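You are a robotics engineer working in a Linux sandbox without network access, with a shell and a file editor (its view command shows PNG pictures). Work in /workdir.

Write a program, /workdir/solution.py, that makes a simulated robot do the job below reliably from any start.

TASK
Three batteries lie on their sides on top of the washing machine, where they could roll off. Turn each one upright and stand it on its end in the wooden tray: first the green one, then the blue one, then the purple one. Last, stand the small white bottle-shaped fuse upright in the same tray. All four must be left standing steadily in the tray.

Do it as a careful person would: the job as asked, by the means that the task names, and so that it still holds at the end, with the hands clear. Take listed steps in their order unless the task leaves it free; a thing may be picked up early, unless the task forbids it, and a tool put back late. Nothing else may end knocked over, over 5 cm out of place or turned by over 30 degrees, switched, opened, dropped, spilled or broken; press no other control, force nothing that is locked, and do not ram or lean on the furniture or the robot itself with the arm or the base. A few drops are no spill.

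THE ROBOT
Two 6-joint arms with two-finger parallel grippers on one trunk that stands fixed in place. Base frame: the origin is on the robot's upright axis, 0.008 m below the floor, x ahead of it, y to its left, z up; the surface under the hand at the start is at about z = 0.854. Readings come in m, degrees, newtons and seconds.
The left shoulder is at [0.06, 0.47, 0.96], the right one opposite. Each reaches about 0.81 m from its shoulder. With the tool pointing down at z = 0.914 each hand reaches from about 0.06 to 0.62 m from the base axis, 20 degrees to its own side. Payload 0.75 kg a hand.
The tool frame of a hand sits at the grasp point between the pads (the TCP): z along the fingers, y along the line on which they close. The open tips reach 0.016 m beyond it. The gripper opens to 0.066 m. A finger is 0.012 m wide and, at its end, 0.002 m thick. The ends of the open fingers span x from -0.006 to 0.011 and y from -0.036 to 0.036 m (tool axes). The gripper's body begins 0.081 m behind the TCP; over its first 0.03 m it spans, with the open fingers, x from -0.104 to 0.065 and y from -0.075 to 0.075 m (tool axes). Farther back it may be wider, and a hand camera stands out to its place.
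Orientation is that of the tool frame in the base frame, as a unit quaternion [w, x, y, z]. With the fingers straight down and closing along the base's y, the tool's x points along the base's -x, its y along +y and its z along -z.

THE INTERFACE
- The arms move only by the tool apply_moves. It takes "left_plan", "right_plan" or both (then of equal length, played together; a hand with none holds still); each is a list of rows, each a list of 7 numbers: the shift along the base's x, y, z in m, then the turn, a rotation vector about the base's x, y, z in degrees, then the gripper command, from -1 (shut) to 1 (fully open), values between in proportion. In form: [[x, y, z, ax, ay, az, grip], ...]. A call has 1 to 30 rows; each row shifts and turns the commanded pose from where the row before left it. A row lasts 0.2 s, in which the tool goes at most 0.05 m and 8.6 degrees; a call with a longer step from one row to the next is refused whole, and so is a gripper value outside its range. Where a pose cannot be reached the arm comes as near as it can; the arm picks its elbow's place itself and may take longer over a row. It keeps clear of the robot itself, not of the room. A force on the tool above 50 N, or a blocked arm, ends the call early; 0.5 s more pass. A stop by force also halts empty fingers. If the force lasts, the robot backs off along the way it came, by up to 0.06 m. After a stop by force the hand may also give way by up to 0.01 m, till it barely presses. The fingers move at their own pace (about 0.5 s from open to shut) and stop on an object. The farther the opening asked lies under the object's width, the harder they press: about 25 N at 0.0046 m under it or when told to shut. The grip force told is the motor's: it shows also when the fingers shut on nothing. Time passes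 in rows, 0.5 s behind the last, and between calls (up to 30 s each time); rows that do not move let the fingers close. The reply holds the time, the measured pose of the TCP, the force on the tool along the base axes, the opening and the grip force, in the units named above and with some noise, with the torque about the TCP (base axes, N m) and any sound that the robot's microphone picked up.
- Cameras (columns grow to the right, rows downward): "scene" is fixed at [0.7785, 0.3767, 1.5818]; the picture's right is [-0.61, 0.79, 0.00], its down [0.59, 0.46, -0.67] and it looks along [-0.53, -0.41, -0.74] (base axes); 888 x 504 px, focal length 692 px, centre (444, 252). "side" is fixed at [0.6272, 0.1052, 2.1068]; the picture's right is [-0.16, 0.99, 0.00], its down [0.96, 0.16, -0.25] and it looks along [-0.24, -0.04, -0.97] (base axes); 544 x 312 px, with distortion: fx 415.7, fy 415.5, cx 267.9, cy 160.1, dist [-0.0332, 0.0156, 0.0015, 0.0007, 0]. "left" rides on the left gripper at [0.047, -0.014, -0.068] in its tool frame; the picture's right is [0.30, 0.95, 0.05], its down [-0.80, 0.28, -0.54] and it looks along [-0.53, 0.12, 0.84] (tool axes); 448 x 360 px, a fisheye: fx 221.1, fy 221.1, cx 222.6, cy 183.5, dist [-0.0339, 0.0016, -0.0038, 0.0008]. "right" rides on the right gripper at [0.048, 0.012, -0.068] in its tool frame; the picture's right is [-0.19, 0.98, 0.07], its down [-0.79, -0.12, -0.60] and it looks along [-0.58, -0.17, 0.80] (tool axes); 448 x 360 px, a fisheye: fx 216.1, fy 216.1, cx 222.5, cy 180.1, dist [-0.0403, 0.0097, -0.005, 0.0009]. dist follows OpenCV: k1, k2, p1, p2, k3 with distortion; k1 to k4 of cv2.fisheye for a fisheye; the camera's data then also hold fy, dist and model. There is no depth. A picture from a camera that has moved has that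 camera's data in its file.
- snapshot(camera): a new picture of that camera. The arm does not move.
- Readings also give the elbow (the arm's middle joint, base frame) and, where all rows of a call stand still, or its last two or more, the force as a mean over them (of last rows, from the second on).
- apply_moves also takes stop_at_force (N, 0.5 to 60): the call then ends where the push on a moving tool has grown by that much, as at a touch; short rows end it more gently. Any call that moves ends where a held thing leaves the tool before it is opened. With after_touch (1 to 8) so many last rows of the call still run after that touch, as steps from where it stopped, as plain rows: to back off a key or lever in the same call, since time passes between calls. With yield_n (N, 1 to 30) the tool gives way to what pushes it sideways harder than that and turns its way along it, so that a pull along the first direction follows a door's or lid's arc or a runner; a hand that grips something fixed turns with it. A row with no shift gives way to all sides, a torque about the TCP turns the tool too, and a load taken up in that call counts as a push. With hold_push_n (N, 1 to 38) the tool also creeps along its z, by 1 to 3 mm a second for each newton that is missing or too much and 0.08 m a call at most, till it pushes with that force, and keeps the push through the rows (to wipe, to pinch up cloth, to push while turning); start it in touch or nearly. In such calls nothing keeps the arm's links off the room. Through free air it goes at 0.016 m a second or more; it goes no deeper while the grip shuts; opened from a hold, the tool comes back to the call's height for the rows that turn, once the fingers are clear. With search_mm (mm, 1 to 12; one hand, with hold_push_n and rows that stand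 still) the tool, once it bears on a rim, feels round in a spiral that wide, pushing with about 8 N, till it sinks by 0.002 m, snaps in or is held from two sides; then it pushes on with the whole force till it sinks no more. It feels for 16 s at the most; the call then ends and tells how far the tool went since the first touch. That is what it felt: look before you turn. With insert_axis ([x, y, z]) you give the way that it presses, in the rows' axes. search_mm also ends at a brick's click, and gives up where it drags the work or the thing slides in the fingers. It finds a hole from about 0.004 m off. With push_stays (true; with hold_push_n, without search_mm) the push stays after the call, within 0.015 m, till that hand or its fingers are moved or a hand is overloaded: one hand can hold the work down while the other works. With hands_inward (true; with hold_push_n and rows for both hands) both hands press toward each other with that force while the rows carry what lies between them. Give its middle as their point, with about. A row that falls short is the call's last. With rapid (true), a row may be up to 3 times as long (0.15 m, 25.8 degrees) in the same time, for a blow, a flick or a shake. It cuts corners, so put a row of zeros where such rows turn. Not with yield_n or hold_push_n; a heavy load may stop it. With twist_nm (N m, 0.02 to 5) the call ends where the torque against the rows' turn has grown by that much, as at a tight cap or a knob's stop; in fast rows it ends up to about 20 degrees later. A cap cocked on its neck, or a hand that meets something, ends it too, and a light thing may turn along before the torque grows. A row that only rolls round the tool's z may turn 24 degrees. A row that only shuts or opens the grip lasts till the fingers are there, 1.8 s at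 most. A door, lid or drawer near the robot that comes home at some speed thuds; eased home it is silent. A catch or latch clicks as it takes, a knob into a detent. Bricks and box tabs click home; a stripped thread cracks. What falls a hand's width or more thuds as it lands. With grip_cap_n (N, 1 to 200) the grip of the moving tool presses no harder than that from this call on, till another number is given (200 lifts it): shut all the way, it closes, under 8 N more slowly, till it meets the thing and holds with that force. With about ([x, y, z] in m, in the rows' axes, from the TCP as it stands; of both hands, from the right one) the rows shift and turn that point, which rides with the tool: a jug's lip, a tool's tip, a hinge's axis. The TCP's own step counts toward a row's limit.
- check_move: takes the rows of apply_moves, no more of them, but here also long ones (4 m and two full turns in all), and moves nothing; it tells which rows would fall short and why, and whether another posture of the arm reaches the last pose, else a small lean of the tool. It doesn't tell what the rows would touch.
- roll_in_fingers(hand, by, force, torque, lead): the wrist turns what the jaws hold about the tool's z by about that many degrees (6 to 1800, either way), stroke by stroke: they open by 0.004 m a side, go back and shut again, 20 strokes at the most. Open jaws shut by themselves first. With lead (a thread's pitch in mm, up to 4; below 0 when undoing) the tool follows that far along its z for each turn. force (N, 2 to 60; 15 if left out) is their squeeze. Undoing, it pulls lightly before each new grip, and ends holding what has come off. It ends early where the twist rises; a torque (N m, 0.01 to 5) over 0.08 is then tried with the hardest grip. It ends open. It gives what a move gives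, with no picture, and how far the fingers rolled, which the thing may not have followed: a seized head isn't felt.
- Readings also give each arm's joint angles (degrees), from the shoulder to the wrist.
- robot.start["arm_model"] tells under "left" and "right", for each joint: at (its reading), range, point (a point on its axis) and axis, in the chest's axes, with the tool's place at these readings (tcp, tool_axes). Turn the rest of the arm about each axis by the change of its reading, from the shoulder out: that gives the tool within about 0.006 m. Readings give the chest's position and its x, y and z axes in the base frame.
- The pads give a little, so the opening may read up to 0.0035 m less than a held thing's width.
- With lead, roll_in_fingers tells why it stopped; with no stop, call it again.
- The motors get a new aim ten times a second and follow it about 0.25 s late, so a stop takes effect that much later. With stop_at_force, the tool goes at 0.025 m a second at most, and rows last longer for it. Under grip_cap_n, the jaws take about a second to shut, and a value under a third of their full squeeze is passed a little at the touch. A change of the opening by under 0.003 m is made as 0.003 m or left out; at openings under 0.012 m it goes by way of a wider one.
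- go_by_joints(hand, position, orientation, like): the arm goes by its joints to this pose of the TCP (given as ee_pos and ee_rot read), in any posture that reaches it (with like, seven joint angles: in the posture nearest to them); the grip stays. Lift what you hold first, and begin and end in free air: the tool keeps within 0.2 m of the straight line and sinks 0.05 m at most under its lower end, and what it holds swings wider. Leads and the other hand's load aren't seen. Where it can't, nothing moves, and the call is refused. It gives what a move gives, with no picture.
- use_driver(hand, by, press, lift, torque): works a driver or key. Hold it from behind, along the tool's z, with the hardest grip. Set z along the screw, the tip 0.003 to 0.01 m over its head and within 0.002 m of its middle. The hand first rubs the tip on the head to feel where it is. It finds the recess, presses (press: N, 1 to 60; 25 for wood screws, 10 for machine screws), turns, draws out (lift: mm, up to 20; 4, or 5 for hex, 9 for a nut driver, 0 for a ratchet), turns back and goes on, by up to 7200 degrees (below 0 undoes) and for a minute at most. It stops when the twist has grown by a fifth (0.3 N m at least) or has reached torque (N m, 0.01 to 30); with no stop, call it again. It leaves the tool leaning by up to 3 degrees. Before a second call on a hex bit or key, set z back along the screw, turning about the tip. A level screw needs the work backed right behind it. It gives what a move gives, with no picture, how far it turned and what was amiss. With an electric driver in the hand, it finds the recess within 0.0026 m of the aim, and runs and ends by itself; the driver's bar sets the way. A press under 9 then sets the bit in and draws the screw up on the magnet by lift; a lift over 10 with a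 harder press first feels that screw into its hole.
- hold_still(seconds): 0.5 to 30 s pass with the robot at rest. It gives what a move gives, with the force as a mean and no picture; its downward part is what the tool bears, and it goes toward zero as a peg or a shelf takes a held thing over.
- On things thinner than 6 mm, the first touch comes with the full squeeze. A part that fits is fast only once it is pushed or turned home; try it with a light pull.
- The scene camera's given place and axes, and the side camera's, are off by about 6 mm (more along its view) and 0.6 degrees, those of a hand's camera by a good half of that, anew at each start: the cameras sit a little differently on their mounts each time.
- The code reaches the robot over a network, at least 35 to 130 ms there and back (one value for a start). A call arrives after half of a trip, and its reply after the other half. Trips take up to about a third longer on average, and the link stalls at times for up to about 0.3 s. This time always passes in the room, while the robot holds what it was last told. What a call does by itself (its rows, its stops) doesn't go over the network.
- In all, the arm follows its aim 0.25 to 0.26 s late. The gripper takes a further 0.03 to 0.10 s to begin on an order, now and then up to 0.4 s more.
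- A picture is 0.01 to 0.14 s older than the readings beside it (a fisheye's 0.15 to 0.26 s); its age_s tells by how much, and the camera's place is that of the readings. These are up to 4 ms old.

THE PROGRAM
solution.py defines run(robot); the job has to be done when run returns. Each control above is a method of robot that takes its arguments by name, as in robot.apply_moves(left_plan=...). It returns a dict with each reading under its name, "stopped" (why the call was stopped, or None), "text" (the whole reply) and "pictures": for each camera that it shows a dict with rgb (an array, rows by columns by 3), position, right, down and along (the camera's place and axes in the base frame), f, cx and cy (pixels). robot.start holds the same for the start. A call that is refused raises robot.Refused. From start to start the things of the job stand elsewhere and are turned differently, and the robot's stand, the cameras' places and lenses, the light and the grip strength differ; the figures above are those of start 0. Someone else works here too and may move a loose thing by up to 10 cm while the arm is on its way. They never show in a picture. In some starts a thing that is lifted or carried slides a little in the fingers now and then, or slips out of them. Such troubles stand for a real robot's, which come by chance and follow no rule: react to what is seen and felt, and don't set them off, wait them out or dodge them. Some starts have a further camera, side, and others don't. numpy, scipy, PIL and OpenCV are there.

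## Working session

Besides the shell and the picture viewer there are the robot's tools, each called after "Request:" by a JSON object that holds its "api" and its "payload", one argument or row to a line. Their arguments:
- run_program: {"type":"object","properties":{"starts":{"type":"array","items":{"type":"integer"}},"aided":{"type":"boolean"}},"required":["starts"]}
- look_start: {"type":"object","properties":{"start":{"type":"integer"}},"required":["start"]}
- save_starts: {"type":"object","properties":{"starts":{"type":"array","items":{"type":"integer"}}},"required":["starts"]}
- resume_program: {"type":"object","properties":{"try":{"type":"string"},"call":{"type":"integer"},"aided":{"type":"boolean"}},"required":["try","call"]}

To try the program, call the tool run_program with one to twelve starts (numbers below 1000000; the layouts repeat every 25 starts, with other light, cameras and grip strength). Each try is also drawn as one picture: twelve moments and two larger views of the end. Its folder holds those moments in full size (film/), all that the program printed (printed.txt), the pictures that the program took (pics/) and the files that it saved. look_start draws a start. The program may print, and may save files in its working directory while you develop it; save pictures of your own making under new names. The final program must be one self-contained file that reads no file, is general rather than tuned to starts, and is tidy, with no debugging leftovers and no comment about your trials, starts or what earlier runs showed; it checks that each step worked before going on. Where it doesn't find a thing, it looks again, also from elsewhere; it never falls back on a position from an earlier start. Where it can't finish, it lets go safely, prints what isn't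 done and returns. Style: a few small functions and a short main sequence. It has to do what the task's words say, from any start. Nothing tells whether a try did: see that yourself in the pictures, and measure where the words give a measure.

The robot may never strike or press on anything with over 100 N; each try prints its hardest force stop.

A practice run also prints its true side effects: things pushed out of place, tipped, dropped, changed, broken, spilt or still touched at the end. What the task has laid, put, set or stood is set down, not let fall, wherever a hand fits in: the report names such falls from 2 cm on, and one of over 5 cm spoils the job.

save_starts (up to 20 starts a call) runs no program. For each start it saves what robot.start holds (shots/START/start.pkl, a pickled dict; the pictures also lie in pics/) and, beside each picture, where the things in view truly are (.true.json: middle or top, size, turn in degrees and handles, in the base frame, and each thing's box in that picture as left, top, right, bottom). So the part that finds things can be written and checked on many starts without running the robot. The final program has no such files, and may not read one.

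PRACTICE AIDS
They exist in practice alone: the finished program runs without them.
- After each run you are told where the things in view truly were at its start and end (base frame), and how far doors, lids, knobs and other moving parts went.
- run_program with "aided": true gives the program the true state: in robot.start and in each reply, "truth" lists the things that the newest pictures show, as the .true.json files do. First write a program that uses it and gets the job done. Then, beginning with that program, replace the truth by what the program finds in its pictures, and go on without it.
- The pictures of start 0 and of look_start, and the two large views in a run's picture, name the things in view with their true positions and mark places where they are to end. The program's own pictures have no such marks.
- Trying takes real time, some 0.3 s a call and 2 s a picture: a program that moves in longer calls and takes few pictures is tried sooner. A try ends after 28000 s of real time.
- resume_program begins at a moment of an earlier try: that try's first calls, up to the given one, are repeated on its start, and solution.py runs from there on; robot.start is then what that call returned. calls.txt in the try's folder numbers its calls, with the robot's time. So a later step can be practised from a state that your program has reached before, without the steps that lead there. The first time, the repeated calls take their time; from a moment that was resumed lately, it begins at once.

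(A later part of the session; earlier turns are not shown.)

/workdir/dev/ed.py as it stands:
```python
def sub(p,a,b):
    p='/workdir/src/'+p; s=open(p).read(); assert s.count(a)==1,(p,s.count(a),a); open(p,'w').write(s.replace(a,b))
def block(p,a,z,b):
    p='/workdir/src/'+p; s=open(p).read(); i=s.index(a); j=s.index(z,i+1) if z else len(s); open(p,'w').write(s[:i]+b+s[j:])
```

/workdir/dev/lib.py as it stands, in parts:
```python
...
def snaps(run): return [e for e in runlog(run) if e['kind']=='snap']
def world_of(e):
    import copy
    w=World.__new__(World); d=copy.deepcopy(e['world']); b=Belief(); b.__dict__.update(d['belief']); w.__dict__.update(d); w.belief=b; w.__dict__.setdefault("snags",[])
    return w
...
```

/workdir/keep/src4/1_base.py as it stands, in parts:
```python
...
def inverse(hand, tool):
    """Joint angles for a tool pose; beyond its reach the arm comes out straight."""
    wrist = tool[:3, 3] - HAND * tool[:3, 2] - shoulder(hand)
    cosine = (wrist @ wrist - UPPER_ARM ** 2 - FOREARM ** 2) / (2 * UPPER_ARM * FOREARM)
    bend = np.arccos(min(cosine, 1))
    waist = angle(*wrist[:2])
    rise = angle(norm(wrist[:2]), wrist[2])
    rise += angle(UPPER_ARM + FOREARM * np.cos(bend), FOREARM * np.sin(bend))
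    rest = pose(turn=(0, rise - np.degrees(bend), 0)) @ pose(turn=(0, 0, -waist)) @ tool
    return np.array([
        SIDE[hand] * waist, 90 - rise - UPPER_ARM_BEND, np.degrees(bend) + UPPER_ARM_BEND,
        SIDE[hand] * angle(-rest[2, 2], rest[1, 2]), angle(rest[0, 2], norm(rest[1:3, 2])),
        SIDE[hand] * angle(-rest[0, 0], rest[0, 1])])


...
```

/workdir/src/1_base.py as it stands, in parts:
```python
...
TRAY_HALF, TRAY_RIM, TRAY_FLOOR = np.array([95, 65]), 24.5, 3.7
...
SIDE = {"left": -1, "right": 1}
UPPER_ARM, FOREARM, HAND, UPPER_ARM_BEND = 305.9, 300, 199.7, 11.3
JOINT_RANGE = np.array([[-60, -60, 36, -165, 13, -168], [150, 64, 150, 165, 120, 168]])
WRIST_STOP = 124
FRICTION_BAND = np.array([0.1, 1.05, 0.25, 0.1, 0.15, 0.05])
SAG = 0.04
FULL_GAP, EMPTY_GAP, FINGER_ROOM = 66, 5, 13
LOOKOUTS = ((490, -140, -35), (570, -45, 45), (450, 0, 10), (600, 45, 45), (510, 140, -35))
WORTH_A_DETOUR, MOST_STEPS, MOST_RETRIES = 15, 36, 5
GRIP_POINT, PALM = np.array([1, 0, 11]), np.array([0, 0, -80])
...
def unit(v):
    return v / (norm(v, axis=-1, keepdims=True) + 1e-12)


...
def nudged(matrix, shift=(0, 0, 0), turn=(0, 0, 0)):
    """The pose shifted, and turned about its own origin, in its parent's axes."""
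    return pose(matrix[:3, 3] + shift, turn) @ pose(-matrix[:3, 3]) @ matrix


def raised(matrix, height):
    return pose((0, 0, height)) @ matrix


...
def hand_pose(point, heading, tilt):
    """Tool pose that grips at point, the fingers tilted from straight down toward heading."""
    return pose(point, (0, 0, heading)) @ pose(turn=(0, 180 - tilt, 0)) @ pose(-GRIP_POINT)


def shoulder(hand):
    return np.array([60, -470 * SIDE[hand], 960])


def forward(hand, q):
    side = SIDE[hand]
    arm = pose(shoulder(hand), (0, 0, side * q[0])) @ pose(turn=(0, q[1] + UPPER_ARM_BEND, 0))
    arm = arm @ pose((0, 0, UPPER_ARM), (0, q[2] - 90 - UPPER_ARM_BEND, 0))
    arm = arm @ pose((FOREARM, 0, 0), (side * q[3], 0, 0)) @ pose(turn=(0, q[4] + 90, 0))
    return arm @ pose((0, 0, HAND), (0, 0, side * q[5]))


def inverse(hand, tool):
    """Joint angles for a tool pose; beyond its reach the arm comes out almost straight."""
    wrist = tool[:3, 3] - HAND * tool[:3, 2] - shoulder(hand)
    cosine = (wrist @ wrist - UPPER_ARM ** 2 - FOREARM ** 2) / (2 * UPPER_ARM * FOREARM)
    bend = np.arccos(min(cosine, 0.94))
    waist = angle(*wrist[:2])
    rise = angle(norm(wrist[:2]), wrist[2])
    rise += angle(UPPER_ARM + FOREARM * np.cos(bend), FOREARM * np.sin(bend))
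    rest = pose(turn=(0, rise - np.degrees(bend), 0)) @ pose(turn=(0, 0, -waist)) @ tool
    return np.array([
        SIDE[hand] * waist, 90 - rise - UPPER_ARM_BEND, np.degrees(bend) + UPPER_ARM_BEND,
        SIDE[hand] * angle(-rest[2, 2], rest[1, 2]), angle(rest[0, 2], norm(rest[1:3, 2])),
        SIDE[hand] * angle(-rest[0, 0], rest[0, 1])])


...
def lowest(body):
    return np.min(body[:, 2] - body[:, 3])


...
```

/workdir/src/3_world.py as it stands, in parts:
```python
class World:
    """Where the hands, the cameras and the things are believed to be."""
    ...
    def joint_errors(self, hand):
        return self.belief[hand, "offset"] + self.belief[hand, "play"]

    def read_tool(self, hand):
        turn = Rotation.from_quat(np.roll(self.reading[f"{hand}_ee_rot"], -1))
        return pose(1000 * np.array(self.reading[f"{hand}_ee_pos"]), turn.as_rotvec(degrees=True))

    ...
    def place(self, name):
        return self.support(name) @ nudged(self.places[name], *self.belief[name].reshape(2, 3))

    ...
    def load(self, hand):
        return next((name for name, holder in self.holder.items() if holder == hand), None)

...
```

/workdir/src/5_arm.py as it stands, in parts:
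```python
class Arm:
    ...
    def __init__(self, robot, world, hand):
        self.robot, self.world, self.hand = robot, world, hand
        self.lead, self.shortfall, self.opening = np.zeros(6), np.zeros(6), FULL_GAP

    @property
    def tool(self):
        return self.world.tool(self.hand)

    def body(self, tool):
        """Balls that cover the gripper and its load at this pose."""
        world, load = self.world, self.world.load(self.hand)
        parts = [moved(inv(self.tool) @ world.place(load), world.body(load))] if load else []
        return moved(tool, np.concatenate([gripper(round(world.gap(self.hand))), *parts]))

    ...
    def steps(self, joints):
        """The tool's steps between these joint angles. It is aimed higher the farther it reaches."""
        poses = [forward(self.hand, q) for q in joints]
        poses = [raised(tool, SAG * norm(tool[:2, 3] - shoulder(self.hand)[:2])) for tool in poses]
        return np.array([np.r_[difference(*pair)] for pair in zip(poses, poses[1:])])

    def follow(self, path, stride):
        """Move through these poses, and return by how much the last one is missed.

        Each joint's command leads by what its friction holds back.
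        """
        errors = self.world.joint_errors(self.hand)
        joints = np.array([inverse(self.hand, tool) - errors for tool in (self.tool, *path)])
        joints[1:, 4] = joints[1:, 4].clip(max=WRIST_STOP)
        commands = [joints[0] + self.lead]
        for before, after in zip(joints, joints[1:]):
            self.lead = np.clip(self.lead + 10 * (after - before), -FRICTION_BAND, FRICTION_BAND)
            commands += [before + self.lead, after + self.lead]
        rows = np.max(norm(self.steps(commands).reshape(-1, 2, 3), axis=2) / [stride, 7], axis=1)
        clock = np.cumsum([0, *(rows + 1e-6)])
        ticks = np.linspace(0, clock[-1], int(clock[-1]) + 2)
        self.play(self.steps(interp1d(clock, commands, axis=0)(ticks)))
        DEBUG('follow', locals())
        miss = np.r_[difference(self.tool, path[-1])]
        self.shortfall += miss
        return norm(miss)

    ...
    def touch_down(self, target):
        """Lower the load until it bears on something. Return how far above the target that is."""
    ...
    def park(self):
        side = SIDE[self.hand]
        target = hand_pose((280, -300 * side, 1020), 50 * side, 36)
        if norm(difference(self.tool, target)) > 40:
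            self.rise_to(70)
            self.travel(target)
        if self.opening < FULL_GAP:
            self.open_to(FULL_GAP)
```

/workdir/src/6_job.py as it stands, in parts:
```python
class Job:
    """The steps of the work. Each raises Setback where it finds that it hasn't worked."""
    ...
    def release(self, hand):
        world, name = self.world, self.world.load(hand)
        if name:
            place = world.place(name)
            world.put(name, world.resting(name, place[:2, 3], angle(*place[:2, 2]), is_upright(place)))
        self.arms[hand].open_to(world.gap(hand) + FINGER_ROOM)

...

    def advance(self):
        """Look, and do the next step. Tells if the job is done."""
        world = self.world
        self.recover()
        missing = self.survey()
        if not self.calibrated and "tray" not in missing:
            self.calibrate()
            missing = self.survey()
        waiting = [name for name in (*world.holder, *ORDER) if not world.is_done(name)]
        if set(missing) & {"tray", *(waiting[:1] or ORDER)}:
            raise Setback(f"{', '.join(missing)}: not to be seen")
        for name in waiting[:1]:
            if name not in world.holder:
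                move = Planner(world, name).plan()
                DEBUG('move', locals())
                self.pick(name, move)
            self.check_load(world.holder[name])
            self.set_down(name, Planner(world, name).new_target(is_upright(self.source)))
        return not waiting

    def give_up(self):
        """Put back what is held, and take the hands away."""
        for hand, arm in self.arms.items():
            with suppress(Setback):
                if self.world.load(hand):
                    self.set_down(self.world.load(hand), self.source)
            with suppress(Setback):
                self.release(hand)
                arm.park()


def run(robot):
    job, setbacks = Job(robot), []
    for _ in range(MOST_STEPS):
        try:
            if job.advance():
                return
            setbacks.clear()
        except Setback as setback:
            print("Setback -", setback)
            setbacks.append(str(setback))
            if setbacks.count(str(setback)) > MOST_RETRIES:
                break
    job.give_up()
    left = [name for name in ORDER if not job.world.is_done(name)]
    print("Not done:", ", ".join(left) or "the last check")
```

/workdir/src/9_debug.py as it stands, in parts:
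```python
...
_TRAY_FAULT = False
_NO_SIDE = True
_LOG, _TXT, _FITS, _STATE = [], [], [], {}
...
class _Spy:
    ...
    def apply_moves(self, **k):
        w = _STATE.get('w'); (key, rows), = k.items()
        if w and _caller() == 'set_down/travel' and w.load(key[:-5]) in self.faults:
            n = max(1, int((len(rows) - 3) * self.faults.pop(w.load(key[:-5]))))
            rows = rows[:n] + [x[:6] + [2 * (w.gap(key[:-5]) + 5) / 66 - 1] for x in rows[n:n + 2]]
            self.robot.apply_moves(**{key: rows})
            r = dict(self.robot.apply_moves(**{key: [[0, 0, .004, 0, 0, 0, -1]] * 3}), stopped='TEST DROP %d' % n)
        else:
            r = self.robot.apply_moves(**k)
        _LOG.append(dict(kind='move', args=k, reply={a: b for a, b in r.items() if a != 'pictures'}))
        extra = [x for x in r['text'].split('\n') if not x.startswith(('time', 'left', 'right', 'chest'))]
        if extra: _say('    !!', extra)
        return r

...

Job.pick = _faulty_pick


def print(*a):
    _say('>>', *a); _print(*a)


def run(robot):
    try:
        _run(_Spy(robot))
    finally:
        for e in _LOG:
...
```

View /workdir/runs/021_start217/film.png

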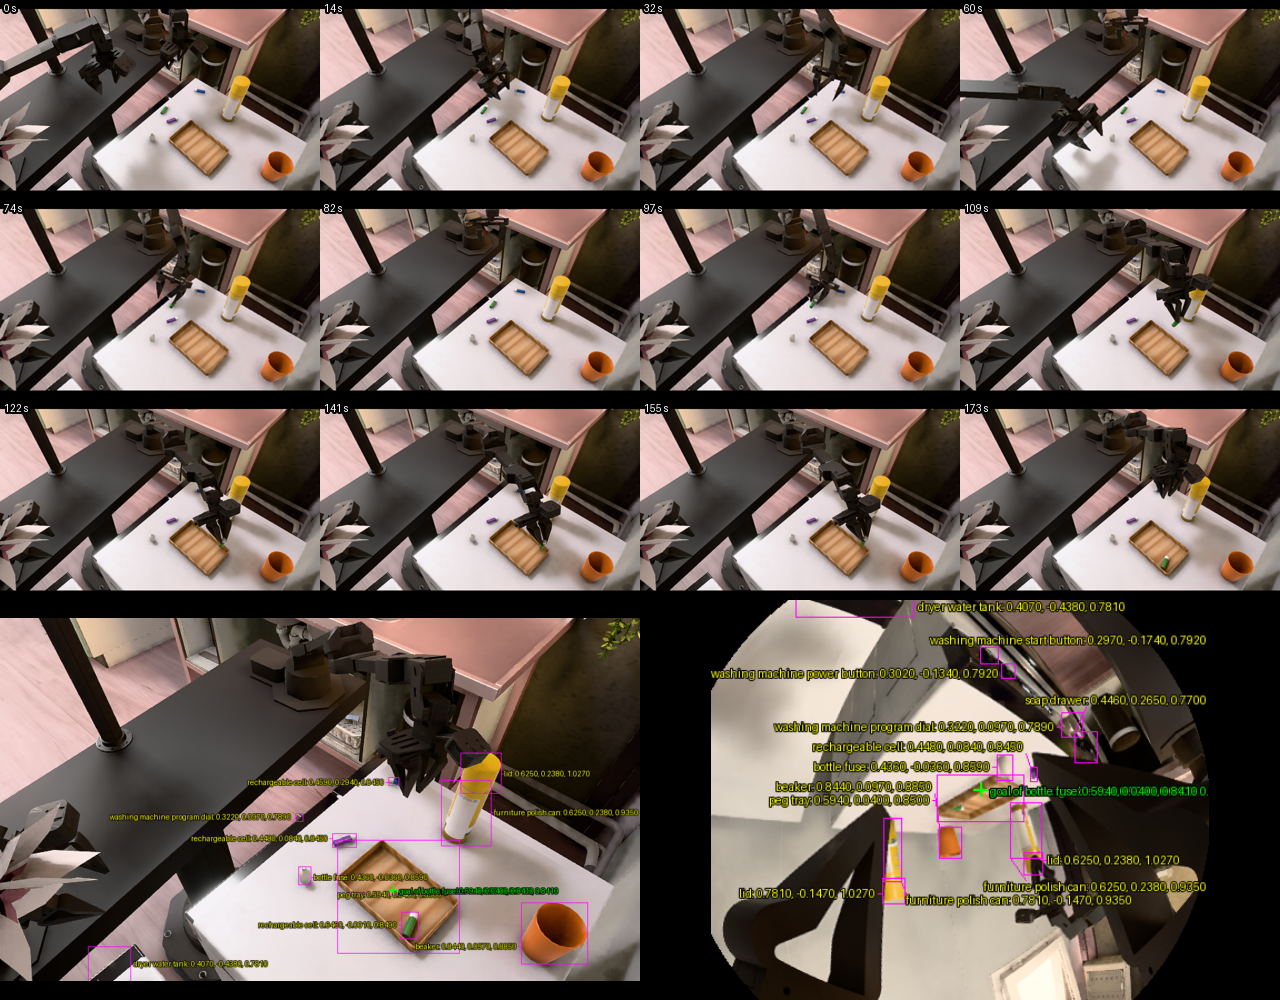

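```bash
cd /workdir/dev; cat > e.py <<'EOF'
from ed import *
sub('1_base.py','comes out almost straight','comes out straight')
sub('1_base.py','np.arccos(min(cosine, 0.94))','np.arccos(min(cosine, 1))')
sub('1_base.py','WRIST_STOP = 124\n','WRIST_STOP, WRIST_REACH = 124, 598\n')
sub('1_base.py','''    wrist = tool[:3, 3] - HAND * tool[:3, 2] - shoulder(hand)
''','''    wrist = wrist_offset(hand, tool)
''')
sub('1_base.py','''def forward(hand, q):''','''def wrist_offset(hand, tool):
    return tool[:3, 3] - HAND * tool[:3, 2] - shoulder(hand)


def sag(hand, tool):
    """How far the tool hangs below its command."""
    return SAG * norm(tool[:2, 3] - shoulder(hand)[:2])


def within_reach(hand, tool):
    """The pose, drawn in at the same height where its command would overstretch the arm."""
    wrist = wrist_offset(hand, raised(tool, sag(hand, tool)))
    excess = norm(wrist[:2]) - np.sqrt(max(WRIST_REACH ** 2 - wrist[2] ** 2, HAND ** 2))
    return nudged(tool, -max(excess, 0) * unit(wrist * [1, 1, 0]))


def forward(hand, q):''')
sub('5_arm.py','''raised(tool, SAG * norm(tool[:2, 3] - shoulder(self.hand)[:2]))''','''raised(tool, sag(self.hand, tool))''')
sub('5_arm.py','''        errors = self.world.joint_errors(self.hand)
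''','''        errors = self.world.joint_errors(self.hand)
        path = [within_reach(self.hand, tool) for tool in path]
''')
sub('6_job.py','''        """Put back what is held, and take the hands away."""''','''        """Put what is held back, or else straight down, and take the hands away."""''')
sub('6_job.py','''            with suppress(Setback):
                self.release(hand)
''','''            with suppress(Setback):
                if self.world.load(hand):
                    height = lowest(arm.body(arm.tool)) - self.world.top - TRAY_FLOOR
                    arm.touch_down(raised(arm.tool, -height))
            with suppress(Setback):
                self.release(hand)
''')
EOF
python3 e.py; cat > t41.py <<'EOF'
from lib import *
R=[]
for run in sorted(os.path.basename(os.path.dirname(f)) for f in glob.glob('/workdir/runs/021_*/log.pkl')+glob.glob('/workdir/runs/015_*/log.pkl')):
    L=[e for e in pickle.load(open(f'/workdir/runs/{run}/log.pkl','rb')) if e['kind']=='move']; w=World.__new__(World); w.reading=L[0]['reply']; C=w.read_tool('right')
    for e in L:
        if 'right_plan' not in e['args']: continue
        if e['reply']['stopped']: break
        for r in e['args']['right_plan']: C=nudged(C,1000*np.array(r[:3]),np.array(r[3:6]))
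        w.reading=e['reply']; T=w.read_tool('right'); m=norm(wrist_offset('right',raised(T,sag('right',T))))
        if m>540: R.append([m,norm(wrist_offset('right',C))-m])
R=np.array(R); print(len(R),np.percentile(R[:,0],[50,90,99,100]),np.percentile(R[:,1],[0,10,50,90,100]))
S=snaps('021_start201'); w=world_of(S[-1]); c=w.clutter; print(w.place('green')[:3,2:].T,w.head_signs)
for x in np.unique(c[:,0])[:12]: k=c[(c[:,0]==x)&(c[:,1]>0)]; print(x,k[:,1],(k[:,2]-w.top).round())
EOF
python3 t41.py; cd ..; for r in 213 215; do f=runs/021_start$r/trace.txt; n=$(grep -n ">>" $f | tail -1 | cut -d: -f1); sed -n "$((n-14)),$((n+14))p" $f | grep -v "survey\|offsets\|check_others$" | cut -c1-190; echo; done
```

```text
303 [570.1 589.0 601.4 606.3] [-11.8  -7.2  -3.1   0.1   2.8]
[[  1.0   0.0  -0.0]
 [530.4 280.1 862.2]] {'tray': 0, 'green': np.float64(4.437837926834184), 'blue': np.float64(10.926320348712261), 'purple': np.float64(6.6096853889679945), 'fuse': 0}
538.0 [294.0 306.0] [275.0 250.0]
550.0 [294.0 306.0] [275.0 275.0]
562.0 [294.0 306.0] [275.0 275.0]
574.0 [294.0 306.0] [275.0 275.0]
646.0 [258.0 270.0 282.0 294.0] [100.0 100.0 100.0  75.0]
658.0 [246.0 258.0 270.0 282.0 294.0 306.0] [100.0 100.0 100.0 100.0 100.0 100.0]
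670.0 [222.0 234.0 246.0 258.0 270.0 282.0 294.0 306.0] [100.0 100.0  50.0 100.0 100.0 100.0 100.0 100.0]
682.0 [222.0 234.0 246.0 258.0 270.0 282.0 294.0 306.0] [100.0 100.0 100.0 100.0 100.0 100.0 100.0 100.0]
694.0 [222.0 234.0 246.0 258.0 270.0 282.0 294.0 306.0] [ 75.0 100.0 100.0 100.0  75.0  75.0 100.0 100.0]
706.0 [222.0 234.0 246.0 258.0 270.0 282.0 294.0 306.0] [ 75.0  75.0 100.0 100.0 100.0  75.0  75.0 100.0]
718.0 [222.0 234.0 246.0 258.0 270.0 282.0 294.0 306.0] [ 75.0  75.0  75.0  75.0  75.0 100.0  75.0  75.0]
730.0 [234.0 294.0 306.0] [ 25.0  75.0  75.0]
    gap 20.7
#61 t=220 right check_load fus 15/23 fus 15/22 fus 15/23
    in hand [4.2 -0.1 16.7] pivot -143.5 skew -0.0 gap 20.7 at [568.9 -40.0 865.2] tilt 1.6
    set_down/travel/rise_to r rows 5 err [0.8 -0.8 -8.2] [-0.6 0.5 -0.3]
    set_down/travel/rise_to r rows 1 err [-0.3 -0.1 0.3] [0.0 0.0 0.1]
    travel level max 62
    set_down/travel r rows 7 err [1.3 0.6 9.4] [-1.6 -1.3 0.3]
#62 t=226 right set_down/check_load fus 28/28
    in hand [4.2 -0.0 17.2] pivot -143.6 skew -0.0 gap 20.7 at [553.4 22.6 936.3] tilt 2.0 tra 112/132
    set_down/settle r rows 7 err [0.6 1.0 9.0] [0.8 -0.5 -0.3]
    set_down/settle r rows 4 err [-0.6 -0.7 -10.8] [-0.4 0.7 0.2]
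    set_down/settle r rows 5 err [-0.1 -1.0 -8.4] [-0.7 0.4 0.1]
>> Setback - the right hand was held up while closing in
    recover/rise_to r rows 3 err [0.1 -0.4 -9.9] [-0.5 0.5 -0.2]
    recover/rise_to r rows 1 err [0.3 0.5 3.2] [0.2 -0.2 0.2]
SURVEY top 850.7 tray [612.2 50.8] 179U s0.0 green [608.2 19.5] -87U s7.9 blue [610.3 84.0] -81U s2.3 purple [553.1 82.9] -75U s6.9 fuse [551.7 21.1] 45U s0.0 missing [] clutter 161 spots 59
#69 t=237 right check_load fus 28/28
    in hand [4.1 -0.1 17.7] pivot -143.7 skew 0.1 gap 20.7 at [552.1 21.4 903.3] tilt 0.9
    travel level max 62
    set_down/travel r rows 1 err [0.4 1.1 -2.1] [-0.3 0.0 -0.2]
#70 t=241 right set_down/check_load fus 29/29
    in hand [4.1 -0.0 17.5] pivot -143.2 skew 0.0 gap 20.7 at [552.0 23.1 925.5] tilt 0.8 tra 106/124

    pick/settle l rows 5 err [-0.9 0.6 1.6] [0.1 0.2 0.1]
    pick/settle l rows 1 err [-0.2 0.6 -1.2] [-0.1 0.0 -0.3]
    pick/settle l rows 1 err [0.4 -0.6 1.0] [-0.3 -0.1 -0.0]
#28 t=91 left pick gre 35/35(-0.0+0.0)
    pick/settle l rows 3 err [-0.2 -0.2 1.6] [0.3 -0.2 -0.0]
    pick/settle l rows 1 err [-1.0 -0.1 -0.2] [0.1 -0.1 -0.0]
    gap 13.5
#29 t=96 left check_load gre 22/22
    in hand [14.7 0.1 18.3] pivot -120.8 skew -0.1 gap 13.5 at [354.2 122.3 860.4] tilt 89.2
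    set_down/travel/rise_to l rows 5 err [0.7 0.3 -4.9] [0.4 0.4 0.3]
    travel level max 62
    set_down/travel l rows 23 err [-0.6 -1.6 3.0] [1.8 1.2 2.0]
#30 t=105 left set_down/check_load gre 15/26 gre 30/30 gre 30/30
    in hand [10.2 0.0 27.2] pivot -140.5 skew -0.2 gap 13.2 at [629.3 107.3 936.2] tilt 18.9
>> Setback - green: has slid in the fingers
SURVEY top 853.4 tray [558.7 80.1] 176U s0.0 green [628.9 107.2] -162U s0.3 blue [395.4 42.9] 98 s6.2 purple [369.2 252.8] -34 s2.9 fuse [428.5 -109.7] 158U s0.0 missing [] clutter 200 spots
#35 t=105 left check_load gre 30/30
    in hand [10.2 0.0 27.4] pivot -140.4 skew -0.2 gap 13.2 at [629.1 107.2 934.8] tilt 18.8
    travel level max 63
    set_down/travel l rows 11 err [1.1 0.4 2.9] [-1.2 1.5 0.8]
#36 t=112 left set_down/check_load gre 31/31 gre 31/31
    in hand [12.4 0.1 27.8] pivot -137.9 skew -0.3 gap 13.2 at [616.0 47.1 935.1] tilt 3.4 tra 63/71
```

```bash
cd /workdir/dev; cat > e.py <<'EOF'
from ed import *
sub('1_base.py','WRIST_STOP, WRIST_REACH = 124, 598','WRIST_STOP, WRIST_REACH = 124, 600')
sub('1_base.py','''WORTH_A_DETOUR, MOST''','''PARKING = ((280, 300, 50), (290, 230, 30), (300, 340, 20))
WORTH_A_DETOUR, MOST''')
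sub('5_arm.py','''np.zeros(6), np.zeros(6), FULL_GAP
''','''np.zeros(6), np.zeros(6), FULL_GAP
        self.parking = PARKING[0]
''')
sub('5_arm.py','''        side = SIDE[self.hand]
        target = hand_pose((280, -300 * side, 1020), 50 * side, 36)
''','''        side, (ahead, outward, heading) = SIDE[self.hand], self.parking
        target = hand_pose((ahead, -outward * side, 1020), heading * side, 36)
''')
sub('6_job.py','''    def advance(self):
        """Look, and do the next step. Tells if the job is done."""
        world = self.world
''','''    def advance(self, attempt):
        """Look, from elsewhere after repeated setbacks, and do the next step. Tells if all is done."""
        world = self.world
        for arm in self.arms.values():
            arm.parking = PARKING[attempt // 2 % len(PARKING)]
''')
sub('6_job.py','if job.advance():','if job.advance(attempt=len(setbacks)):')
sub('9_debug.py',"x.startswith(('time', 'left', 'right', 'chest'))","x.startswith(('time', 'left_', 'right_', 'chest', 'left joints', 'right joints'))")
sub('9_debug.py','''Job.pick = _faulty_pick
''','''Job.pick = _faulty_pick
_advance = Job.advance


def _cycling_advance(self, attempt):
    _STATE['n'] = _STATE.get('n', -1) + 1
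    return _advance(self, attempt + 2 * _STATE['n'] * ('truth' in self.robot.start))


Job.advance = _cycling_advance
''')
sub('9_debug.py','_NO_SIDE = True','_NO_SIDE = False')
EOF
python3 e.py; python3 - <<'EOF'
from lib import *
for a,o,h in PARKING: print(inverse('left',hand_pose((a,o,1020),-h,36)))
EOF
cd ..; python3 dev/build.py; python3 dev/build.py keep/v4.py; rm -rf keep/src5; cp -r src keep/src5; grep -n "apply_moves" runs/021_start201/calls.txt | sed -n '13,20p'
```

```text
[ 28.3 -37.9 136.0  16.7  49.1 -29.0]
[ 55.3 -25.6 128.2 -20.5  46.0  35.5]
[ 35.3 -39.6 137.0 -12.0  48.3  20.5]
1278 lines
1137 lines
26:26 60.3 s apply_moves
28:28 65.9 s apply_moves
33:33 81.6 s apply_moves
37:37 84.4 s apply_moves
38:38 89.4 s apply_moves
63:63 163.2 s apply_moves
64:64 164.4 s apply_moves
```

Request:
{"api": "run_program", "payload": {
  "starts": [217,201],
  "aided": true
}}

```text
start 217: the program ran to its end; ended at 267 s after 164 calls; force stops 0; side effects: none; picture: runs/022_start217/film.png
truly, at the start (base frame, m): rechargeable cell middle [0.39, 0.11, 0.845], turned -175.0 degrees; peg tray top [0.594, 0.041, 0.841], turned -100.0 degrees; rechargeable cell middle [0.459, 0.294, 0.845], turned -70.0 degrees; rechargeable cell middle [0.448, 0.084, 0.845], turned 149.0 degrees; bottle fuse middle [0.436, -0.036, 0.859], turned -114.0 degrees; lid middle [0.625, 0.238, 1.027], turned 120.0 degrees; washing machine program dial middle [0.322, 0.097, 0.789], turned to -24.0 degrees (shut -120.0, open 120.0); soap drawer middle [0.446, 0.265, 0.77], slid to 0.0 (shut 0.0, open 0.19); furniture polish can middle [0.625, 0.238, 0.935], turned 120.0 degrees; washing machine power button middle [0.302, -0.134, 0.792], slid to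 -0.0 (shut 0.0, open 0.003); washing machine start button middle [0.297, -0.174, 0.792], slid to -0.0 (shut 0.0, open 0.003); peg tray middle [0.594, 0.041, 0.85], turned -100.0 degrees
truly, at the end (base frame, m): rechargeable cell middle [0.661, 0.061, 0.866], turned 79.0 degrees; peg tray top [0.594, 0.041, 0.841], turned -100.0 degrees; rechargeable cell middle [0.599, 0.07, 0.866], turned 90.0 degrees; rechargeable cell middle [0.54, 0.081, 0.866], turned 89.0 degrees; bottle fuse middle [0.527, 0.022, 0.863], turned -123.0 degrees; washing machine start button middle [0.297, -0.174, 0.792], slid to -0.0 (shut 0.0, open 0.003); washing machine power button middle [0.302, -0.134, 0.792], slid to -0.0 (shut 0.0, open 0.003); washing machine program dial middle [0.322, 0.097, 0.789], turned to -24.0 degrees (shut -120.0, open 120.0); soap drawer middle [0.446, 0.265, 0.77], slid to 0.0 (shut 0.0, open 0.19); dryer water tank middle [0.407, -0.438, 0.781], turned -97.0 degrees; lid middle [0.625, 0.238, 1.027], turned 120.0 degrees; furniture polish can middle [0.625, 0.238, 0.935], turned 120.0 degrees; peg tray middle [0.594, 0.041, 0.85], turned -100.0 degrees
truly, parts that move: washing machine program dial turns from -120 (shut) to 120 (open) degrees: -24 at the start, -24 to -24 on the way, -24 at the end; soap drawer slides from 0 (shut) to 190 (open) mm: 0 at the start, 0 to 0 on the way, 0 at the end; washing machine power button slides from 0 (shut) to 3 (open) mm: -0 at the start, -0 to -0 on the way, -0 at the end; washing machine start button slides from 0 (shut) to 3 (open) mm: -0 at the start, -0 to -0 on the way, -0 at the end; tumble dryer program dial turns from -100 (shut) to 100 (open) degrees: -100 at the start, -100 to -100 on the way, -100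 at the end; washing machine door turns from 0 (shut) to 125 (open) degrees: 0 at the start, 0 to 0 on the way, 0 at the end

start 201: the program ran to its end; ended at 350 s after 215 calls; force stops 0; side effects: none; picture: runs/022_start201/film.png
truly, at the start (base frame, m): rechargeable cell middle [0.45, 0.246, 0.862], turned 90.0 degrees; peg tray top [0.547, 0.039, 0.859], turned -109.0 degrees; rechargeable cell middle [0.381, 0.039, 0.862], turned 158.0 degrees; rechargeable cell middle [0.438, 0.168, 0.862], turned -156.0 degrees; bottle fuse middle [0.495, -0.097, 0.876], turned 126.0 degrees; washing machine power button middle [0.289, -0.159, 0.809], slid to -0.0 (shut 0.0, open 0.003); washing machine start button middle [0.286, -0.199, 0.809], slid to -0.0 (shut 0.0, open 0.003); washing machine program dial middle [0.299, 0.073, 0.806], turned to -24.0 degrees (shut -120.0, open 120.0); soap drawer middle [0.414, 0.247, 0.787], slid to 0.0 (shut 0.0, open 0.19); peg tray middle [0.547, 0.039, 0.867], turned -109.0 degrees; beaker middle [0.673, 0.27, 0.902], turned 40.0 degrees
truly, at the end (base frame, m): rechargeable cell middle [0.611, 0.048, 0.884], turned 20.0 degrees; peg tray top [0.548, 0.042, 0.859], turned -109.0 degrees; rechargeable cell middle [0.558, 0.072, 0.884], turned 20.0 degrees; rechargeable cell middle [0.503, 0.089, 0.884], turned 90.0 degrees; bottle fuse middle [0.533, 0.009, 0.88], turned 123.0 degrees; washing machine start button middle [0.286, -0.199, 0.809], slid to -0.0 (shut 0.0, open 0.003); washing machine power button middle [0.289, -0.159, 0.809], slid to -0.0 (shut 0.0, open 0.003); soap drawer middle [0.414, 0.247, 0.787], slid to 0.0 (shut 0.0, open 0.19); washing machine program dial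 middle [0.299, 0.073, 0.806], turned to -24.0 degrees (shut -120.0, open 120.0); dryer water tank middle [0.408, -0.458, 0.798], turned -94.0 degrees; peg tray middle [0.548, 0.042, 0.867], turned -109.0 degrees; beaker middle [0.673, 0.27, 0.902], turned 40.0 degrees
truly, parts that move: washing machine power button slides from 0 (shut) to 3 (open) mm: -0 at the start, -0 to -0 on the way, -0 at the end; washing machine start button slides from 0 (shut) to 3 (open) mm: -0 at the start, -0 to -0 on the way, -0 at the end; washing machine program dial turns from -120 (shut) to 120 (open) degrees: -24 at the start, -24 to -24 on the way, -24 at the end; soap drawer slides from 0 (shut) to 190 (open) mm: 0 at the start, 0 to 0 on the way, 0 at the end; tumble dryer program dial turns from -100 (shut) to 100 (open) degrees: -100 at the start, -100 to -100 on the way, -100 at the end; washing machine door turns from 0 (shut) to 125 (open) degrees: 0 at the start, 0 to 0 on the way, 0 at the end
Setback - fuse: has slid in the fingers
Setback - fuse: has slid in the fingers
```

```bash
cd /workdir && ls && ls runs | tail -20 && wc -l src/*.py && cat runs/022_start201/trace.txt | cut -c1-220 | head -150
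```

```text
dev
keep
pics
runs
shots
solution.py
src
start0
018_start208
018_start221
018_start222
018_start223
019_start201
019_start203
021_start201
021_start209
021_start210
021_start211
021_start212
021_start213
021_start214
021_start215
021_start216
021_start217
021_start228
021_start253
022_start201
022_start217
  220 src/1_base.py
  230 src/2_view.py
  269 src/3_world.py
  101 src/4_plan.py
  129 src/5_arm.py
  201 src/6_job.py
  127 src/9_debug.py
 1277 total
    travel level max 234
    survey/park/travel l rows 10 err [-1.5 2.2 1.4] [-0.8 0.3 -0.5]
    travel level max 179
    survey/park/travel r rows 10 err [-1.9 0.9 -0.4] [0.8 0.4 0.4]
#0 t=6 scene survey
#1 t=6 side survey
#2 t=6 left survey fin 27/28 fin 32/34
#3 t=6 right survey fin 33/35 fin 14/15 tra 138/160 tra 157/160 tra 159/160 tra 155/160 gre 38/48(+1.2+1.0) gre 31/48(+0.2+1.0) gre 48/48(+1.3+1.0) blu 33/48(+1.5+1.0) blu 42/48(+1.6+1.0) blu 39/48(+0.9+1.0) pur 38/48(+2
SURVEY top 852.7 tray [546.9 34.8] 160U s0.0 green [445.7 242.6] 0 s0.9 blue [378.5 30.9] 68 s1.2 purple [440.6 159.1] 115 s0.6 fuse [495.9 -100.8] 139U s0.0 missing [] clutter 0 spots 0
   offsets [-0.1 0.3 0.3 1.5 -0.5 2.8] [-1.1 -0.2 0.7 2.2 -0.3 -1.4] sizes [-0.6 -0.2 -0.0 0.1 0.2]
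    travel level max 157
    calibrate/travel l rows 22 err [-0.4 0.1 -3.6] [0.9 1.8 -0.1]
#4 t=14 left calibrate fin 31/31 fin 33/34 tra 134/135 gre 33/33(+1.0+0.0) pur 48/48(+1.3+0.9)
    travel level max 152
    calibrate/travel l rows 23 err [1.2 -0.9 3.8] [2.5 1.1 0.5]
#5 t=20 left calibrate fin 22/22 fin 33/33 tra 135/144 blu 37/48(+1.4+1.0)
    travel level max 142
    calibrate/travel l rows 14 err [-0.6 0.7 -2.2] [0.7 -0.5 -0.4]
#6 t=24 left calibrate fin 32/32 fin 33/33 tra 147/150 gre 48/48(+1.0+0.9) blu 17/17(-0.0-0.0) pur 42/48(+0.3+1.0)
    travel level max 86
    calibrate/travel l rows 10 err [1.2 -0.1 1.3] [1.2 0.0 -0.0]
#7 t=28 left calibrate fin 32/32 fin 33/33 tra 112/114 gre 17/17(+1.0+0.0) pur 14/14(+0.0-0.0)
    travel level max 88
    calibrate/travel l rows 18 err [-2.7 -0.7 -2.9] [2.1 1.4 0.9]
#8 t=33 left calibrate fin 32/32 fin 29/30 tra 84/88 gre 45/48(+1.6+1.0) blu 41/48(+1.5+1.0) pur 47/48(+0.1-0.1)
    travel level max 158
    calibrate/park/travel l rows 23 err [0.8 1.7 1.8] [1.0 1.6 -0.8]
    travel level max 155
    calibrate/travel r rows 22 err [-1.5 -5.3 -2.6] [-1.4 1.2 0.3]
#9 t=44 right calibrate fin 10/18 fin 31/34 tra 58/61 blu 47/48(+1.5+1.0)
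    travel level max 87
    calibrate/travel r rows 17 err [2.4 2.6 1.0] [-0.8 2.4 1.1]
#10 t=49 right calibrate fin 33/35 fin 32/33 tra 125/135
    travel level max 88
    calibrate/travel r rows 9 err [1.0 1.7 0.6] [0.7 0.9 -0.6]
#11 t=52 right calibrate fin 33/35 fin 28/29 tra 156/160
    travel level max 87
    calibrate/travel r rows 10 err [-3.0 -2.3 -1.0] [0.1 1.1 -0.1]
#12 t=56 right calibrate fin 33/35 fin 15/18 tra 156/156 gre 42/48(-0.3+1.0) blu 48/48(+1.5+1.0) pur 48/48(+0.4-0.7)
    travel level max 88
    calibrate/travel r rows 18 err [4.2 5.1 3.2] [-0.8 2.4 1.0]
#13 t=61 right calibrate fin 33/35 fin 33/33 tra 121/124 gre 47/48(+1.4+1.0) pur 48/48(+1.1+0.3)
    travel level max 157
    calibrate/park/travel r rows 21 err [-1.8 -1.5 1.1] [-1.7 0.5 -0.4]
#14 t=66 scene survey
#15 t=66 side survey
#16 t=66 left survey fin 24/24 fin 33/34
#17 t=66 right survey fin 33/35 fin 14/17 tra 136/160 tra 156/160 tra 152/160 tra 156/160 gre 38/48(+1.2+1.0) gre 30/48(+0.2+1.0) gre 48/48(+1.4+1.0) blu 33/48(+1.4+1.0) blu 42/48(+1.6+1.0) blu 38/48(+0.7+1.0) pur 40/48(
SURVEY top 854.9 tray [547.2 38.5] 160U s0.0 green [445.9 245.2] 0 s5.1 blue [379.7 33.9] 68 s4.6 purple [440.9 162.0] 115 s2.8 fuse [496.4 -96.8] 114U s0.0 missing [] clutter 265 spots 59
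   offsets [-0.7 0.1 -0.1 1.6 -0.0 2.7] [-0.7 -0.4 0.7 2.1 -0.9 -1.1] sizes [-0.8 -0.4 -0.4 0.2 0.1]
MOVE green left cost 15 tilt -15 -> [430.0 270.0] open 27
    travel level max 158
    pick/travel l rows 20 err [-4.0 0.3 -1.6] [1.0 2.2 -0.1]
#18 t=84 left pick fin 29/29 fin 32/32
#19 t=84 scene pick/check_others
#20 t=84 side pick/check_others gre 45/48(+1.2+0.9)
    pick/settle l rows 5 err [2.1 -1.0 2.0] [-0.3 -0.3 -0.3]
    pick/settle l rows 1 err [-0.5 0.9 -0.9] [0.3 -0.2 0.4]
    pick/settle l rows 1 err [-2.1 -0.5 -2.2] [0.3 0.6 -0.2]
#21 t=91 left pick gre 46/48(+0.2+0.9)
    pick/settle l rows 3 err [1.4 -0.2 3.5] [-0.4 -0.4 0.1]
    pick/settle l rows 1 err [0.8 0.7 -0.9] [0.0 -0.1 0.1]
    gap 13.4
#22 t=95 left check_load gre 15/15
    in hand [7.0 0.1 11.8] pivot 75.8 skew 0.3 gap 13.4 at [445.6 245.9 861.9] tilt 89.1
    set_down/travel/rise_to l rows 5 err [-3.2 -0.2 -3.5] [-0.0 0.6 -0.2]
    travel level max 38
    set_down/travel l rows 14 err [2.6 0.6 0.3] [2.6 0.9 -0.0]
#23 t=111 left set_down/check_load gre 25/29 gre 25/29
    in hand [7.0 0.0 11.9] pivot 75.8 skew 0.4 gap 13.4 at [432.3 271.0 900.7] tilt 87.3 tra 28/28
#24 t=111 scene set_down/check_others
#25 t=111 side set_down/check_others
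    set_down/settle l rows 4 err [1.5 -0.4 1.2] [0.0 -0.3 -0.0]
    set_down/settle l rows 1 err [1.2 -0.3 0.9] [0.0 -0.3 -0.0]
    set_down/settle l rows 1 err [-1.7 -0.5 -2.4] [-0.2 0.3 0.2]
#26 t=116 left set_down/check_load gre 23/27 gre 23/27 gre 23/27 gre 23/27
    in hand [6.0 0.0 13.4] pivot 72.2 skew 0.3 gap 13.4 at [428.3 268.8 871.9] tilt 93.9 tra 23/23
    set_down/touch_down l rows 8 err [-1.3 1.9 1.0] [-0.0 -0.2 0.0]
    set_down/touch_down l rows 3 err [1.0 -0.5 2.4] [-0.0 -0.3 -0.2]
    early -1.6
#27 t=121 left set_down
    survey/park/rise_to l rows 9 err [-0.8 -3.0 -5.3] [0.1 0.3 0.1]
    travel level max 157
    survey/park/travel l rows 12 err [2.9 -0.1 7.3] [0.8 -0.7 1.4]
    travel level max 157
    survey/park/travel r rows 4 err [-1.1 -1.1 -8.3] [-1.1 0.9 -0.1]
#28 t=132 scene survey
#29 t=132 side survey
#30 t=132 left survey fin 32/32 fin 33/34
#31 t=132 right survey fin 33/35 fin 33/33 tra 135/160 tra 155/160 tra 158/160 tra 94/94 gre 48/48(+2.0+0.9) gre 45/48(+1.3+0.8) gre 48/48(+1.3+1.0) blu 32/48(+1.4+1.0) blu 44/48(+1.6+1.0) blu 40/48(+1.3+1.0) blu 48/48(+
SURVEY top 855.0 tray [547.3 38.6] 160U s0.0 green [423.2 271.5] 90 s8.1 blue [379.9 34.0] 68 s6.1 purple [440.9 162.2] 115 s3.7 fuse [496.9 -96.7] 65U s0.0 missing [] clutter 249 spots 59
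   offsets [-0.7 0.0 -0.0 1.6 -0.1 2.7] [-0.7 -0.4 0.7 2.1 -0.9 -1.1] sizes [-0.9 -0.4 -0.3 0.2 0.1]
MOVE green left cost 8 tilt -39 -> [614.0 47.0]T open 27
    travel level max 163
    pick/travel l rows 20 err [-1.8 2.9 -3.2] [0.9 1.4 0.2]
#32 t=140 left pick fin 32/32 fin 18/29
#33 t=140 scene pick/check_others
#34 t=140 side pick/check_others gre 44/48(+1.6+1.0)
    pick/settle l rows 5 err [-1.0 -1.5 2.0] [-0.1 -0.0 0.3]
    pick/settle l rows 1 err [-1.5 -0.6 -0.7] [0.1 -0.0 -0.1]
    pick/settle l rows 1 err [-1.4 0.4 -1.4] [-0.1 0.4 -0.2]
#35 t=147 left pick gre 39/42(+0.5+1.0)
    pick/settle l rows 3 err [2.6 -0.4 2.6] [-0.2 -0.3 -0.1]
    pick/settle l rows 1 err [0.5 -0.5 -0.1] [0.0 -0.1 0.3]
    gap 13.4
#36 t=152 left check_load gre 28/28
    in hand [11.3 0.2 19.7] pivot -128.9 skew -0.4 gap 13.4 at [423.3 271.9 861.8] tilt 90.1
    set_down/travel/rise_to l rows 5 err [-2.8 1.0 -3.7] [0.2 0.2 -0.3]
    travel level max 170
    set_down/travel l rows 28 err [4.7 -0.4 1.8] [1.1 2.2 -1.4]
#37 t=162 left set_down/check_load gre 27/28
    in hand [11.4 0.1 20.0] pivot -129.6 skew -0.2 gap 13.4 at [617.8 46.7 936.9] tilt 1.8 tra 61/62
#38 t=162 scene set_down/check_others
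#39 t=162 side set_down/check_others
    set_down/settle l rows 7 err [-0.5 2.8 0.8] [-0.1 -0.7 -0.0]
    set_down/settle l rows 1 err [-0.2 -0.1 -2.8] [0.3 0.3 -0.1]
    set_down/settle l rows 4 err [0.5 -0.9 1.2] [0.2 0.1 0.1]
#40 t=168 left set_down/check_load gre 28/30
    in hand [11.3 0.1 20.6] pivot -131.0 skew -0.3 gap 13.4 at [614.9 45.9 892.5] tilt 1.3 tra 68/73
    set_down/touch_down l rows 18 err [-2.4 -1.5 2.0] [-0.5 -0.3 -0.1]
    set_down/touch_down l rows 2 err [0.5 -0.1 2.4] [-0.0 -0.2 -0.0]
    early -0.6
#41 t=174 left set_down
    survey/park/rise_to l rows 8 err [2.1 0.7 -9.8] [0.5 0.8 -0.1]
    survey/park/rise_to l rows 1 err [-0.0 -0.2 -1.7] [0.1 0.1 -0.1]
    travel level max 156
    survey/park/travel l rows 18 err [2.9 -1.8 15.1] [-2.1 -1.9 0.4]
    travel level max 156
    survey/park/travel r rows 5 err [-0.5 2.1 5.4] [1.1 -1.2 0.4]
#42 t=188 scene survey
#43 t=188 side survey
#44 t=188 left survey fin 32/32 fin 33/33
#45 t=188 right survey fin 33/35 fin 33/33 tra 135/160 tra 152/160 tra 129/136 tra 69/71 blu 31/48(+1.4+1.0) blu 43/48(+1.6+1.0) blu 39/48(+1.1+1.0) blu 40/48(+0.5-1.0) pur 38/48(+2.0+0.9) pur 23/48 pur 35/48(-0.3+0.2) p
SURVEY top 855.1 tray [547.2 38.9] 160U s0.0 green [612.1 45.0] 17U s9.8 blue [380.0 33.8] 69 s7.4 purple [440.6 162.3] 115 s4.3 fuse [497.2 -96.8] 50U s0.0 missing ['green'] clutter 261 spots 60
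   offsets [-0.6 -0.0 0.0 1.6 -0.0 2.8] [-0.7 -0.4 0.7 2.1 -0.9 -1.2] sizes [-0.8 -0.5 -0.4 0.3 0.1]
    travel level max 170
    survey/travel l rows 25 err [-3.7 4.3 -4.8] [0.9 1.8 -0.1]
#46 t=196 left survey fin 32/32 fin 33/34 gre 33/36
    travel level max 156
    survey/park/travel l rows 25 err [3.0 -3.5 4.6] [1.1 1.8 1.1]
MOVE blue left cost 11 tilt -30 -> [557.0 67.0]T open 27
    travel level max 161
    pick/travel l rows 16 err [-2.4 2.2 -2.4] [2.0 0.8 -0.2]
#47 t=207 left pick fin 32/32 fin 17/18
#48 t=207 scene pick/check_others
#49 t=207 side pick/check_others blu 46/48(+1.6+1.0)
    pick/settle l rows 5 err [1.0 -1.6 -0.1] [-0.1 -0.4 0.1]
    pick/settle l rows 2 err [1.1 0.8 0.5] [-0.1 0.1 -0.1]
    pick/settle l rows 2 err [-0.5 0.1 -2.1] [-0.0 0.2 0.2]
#50 t=214 left pick blu 41/44(+1.5+1.0)
```

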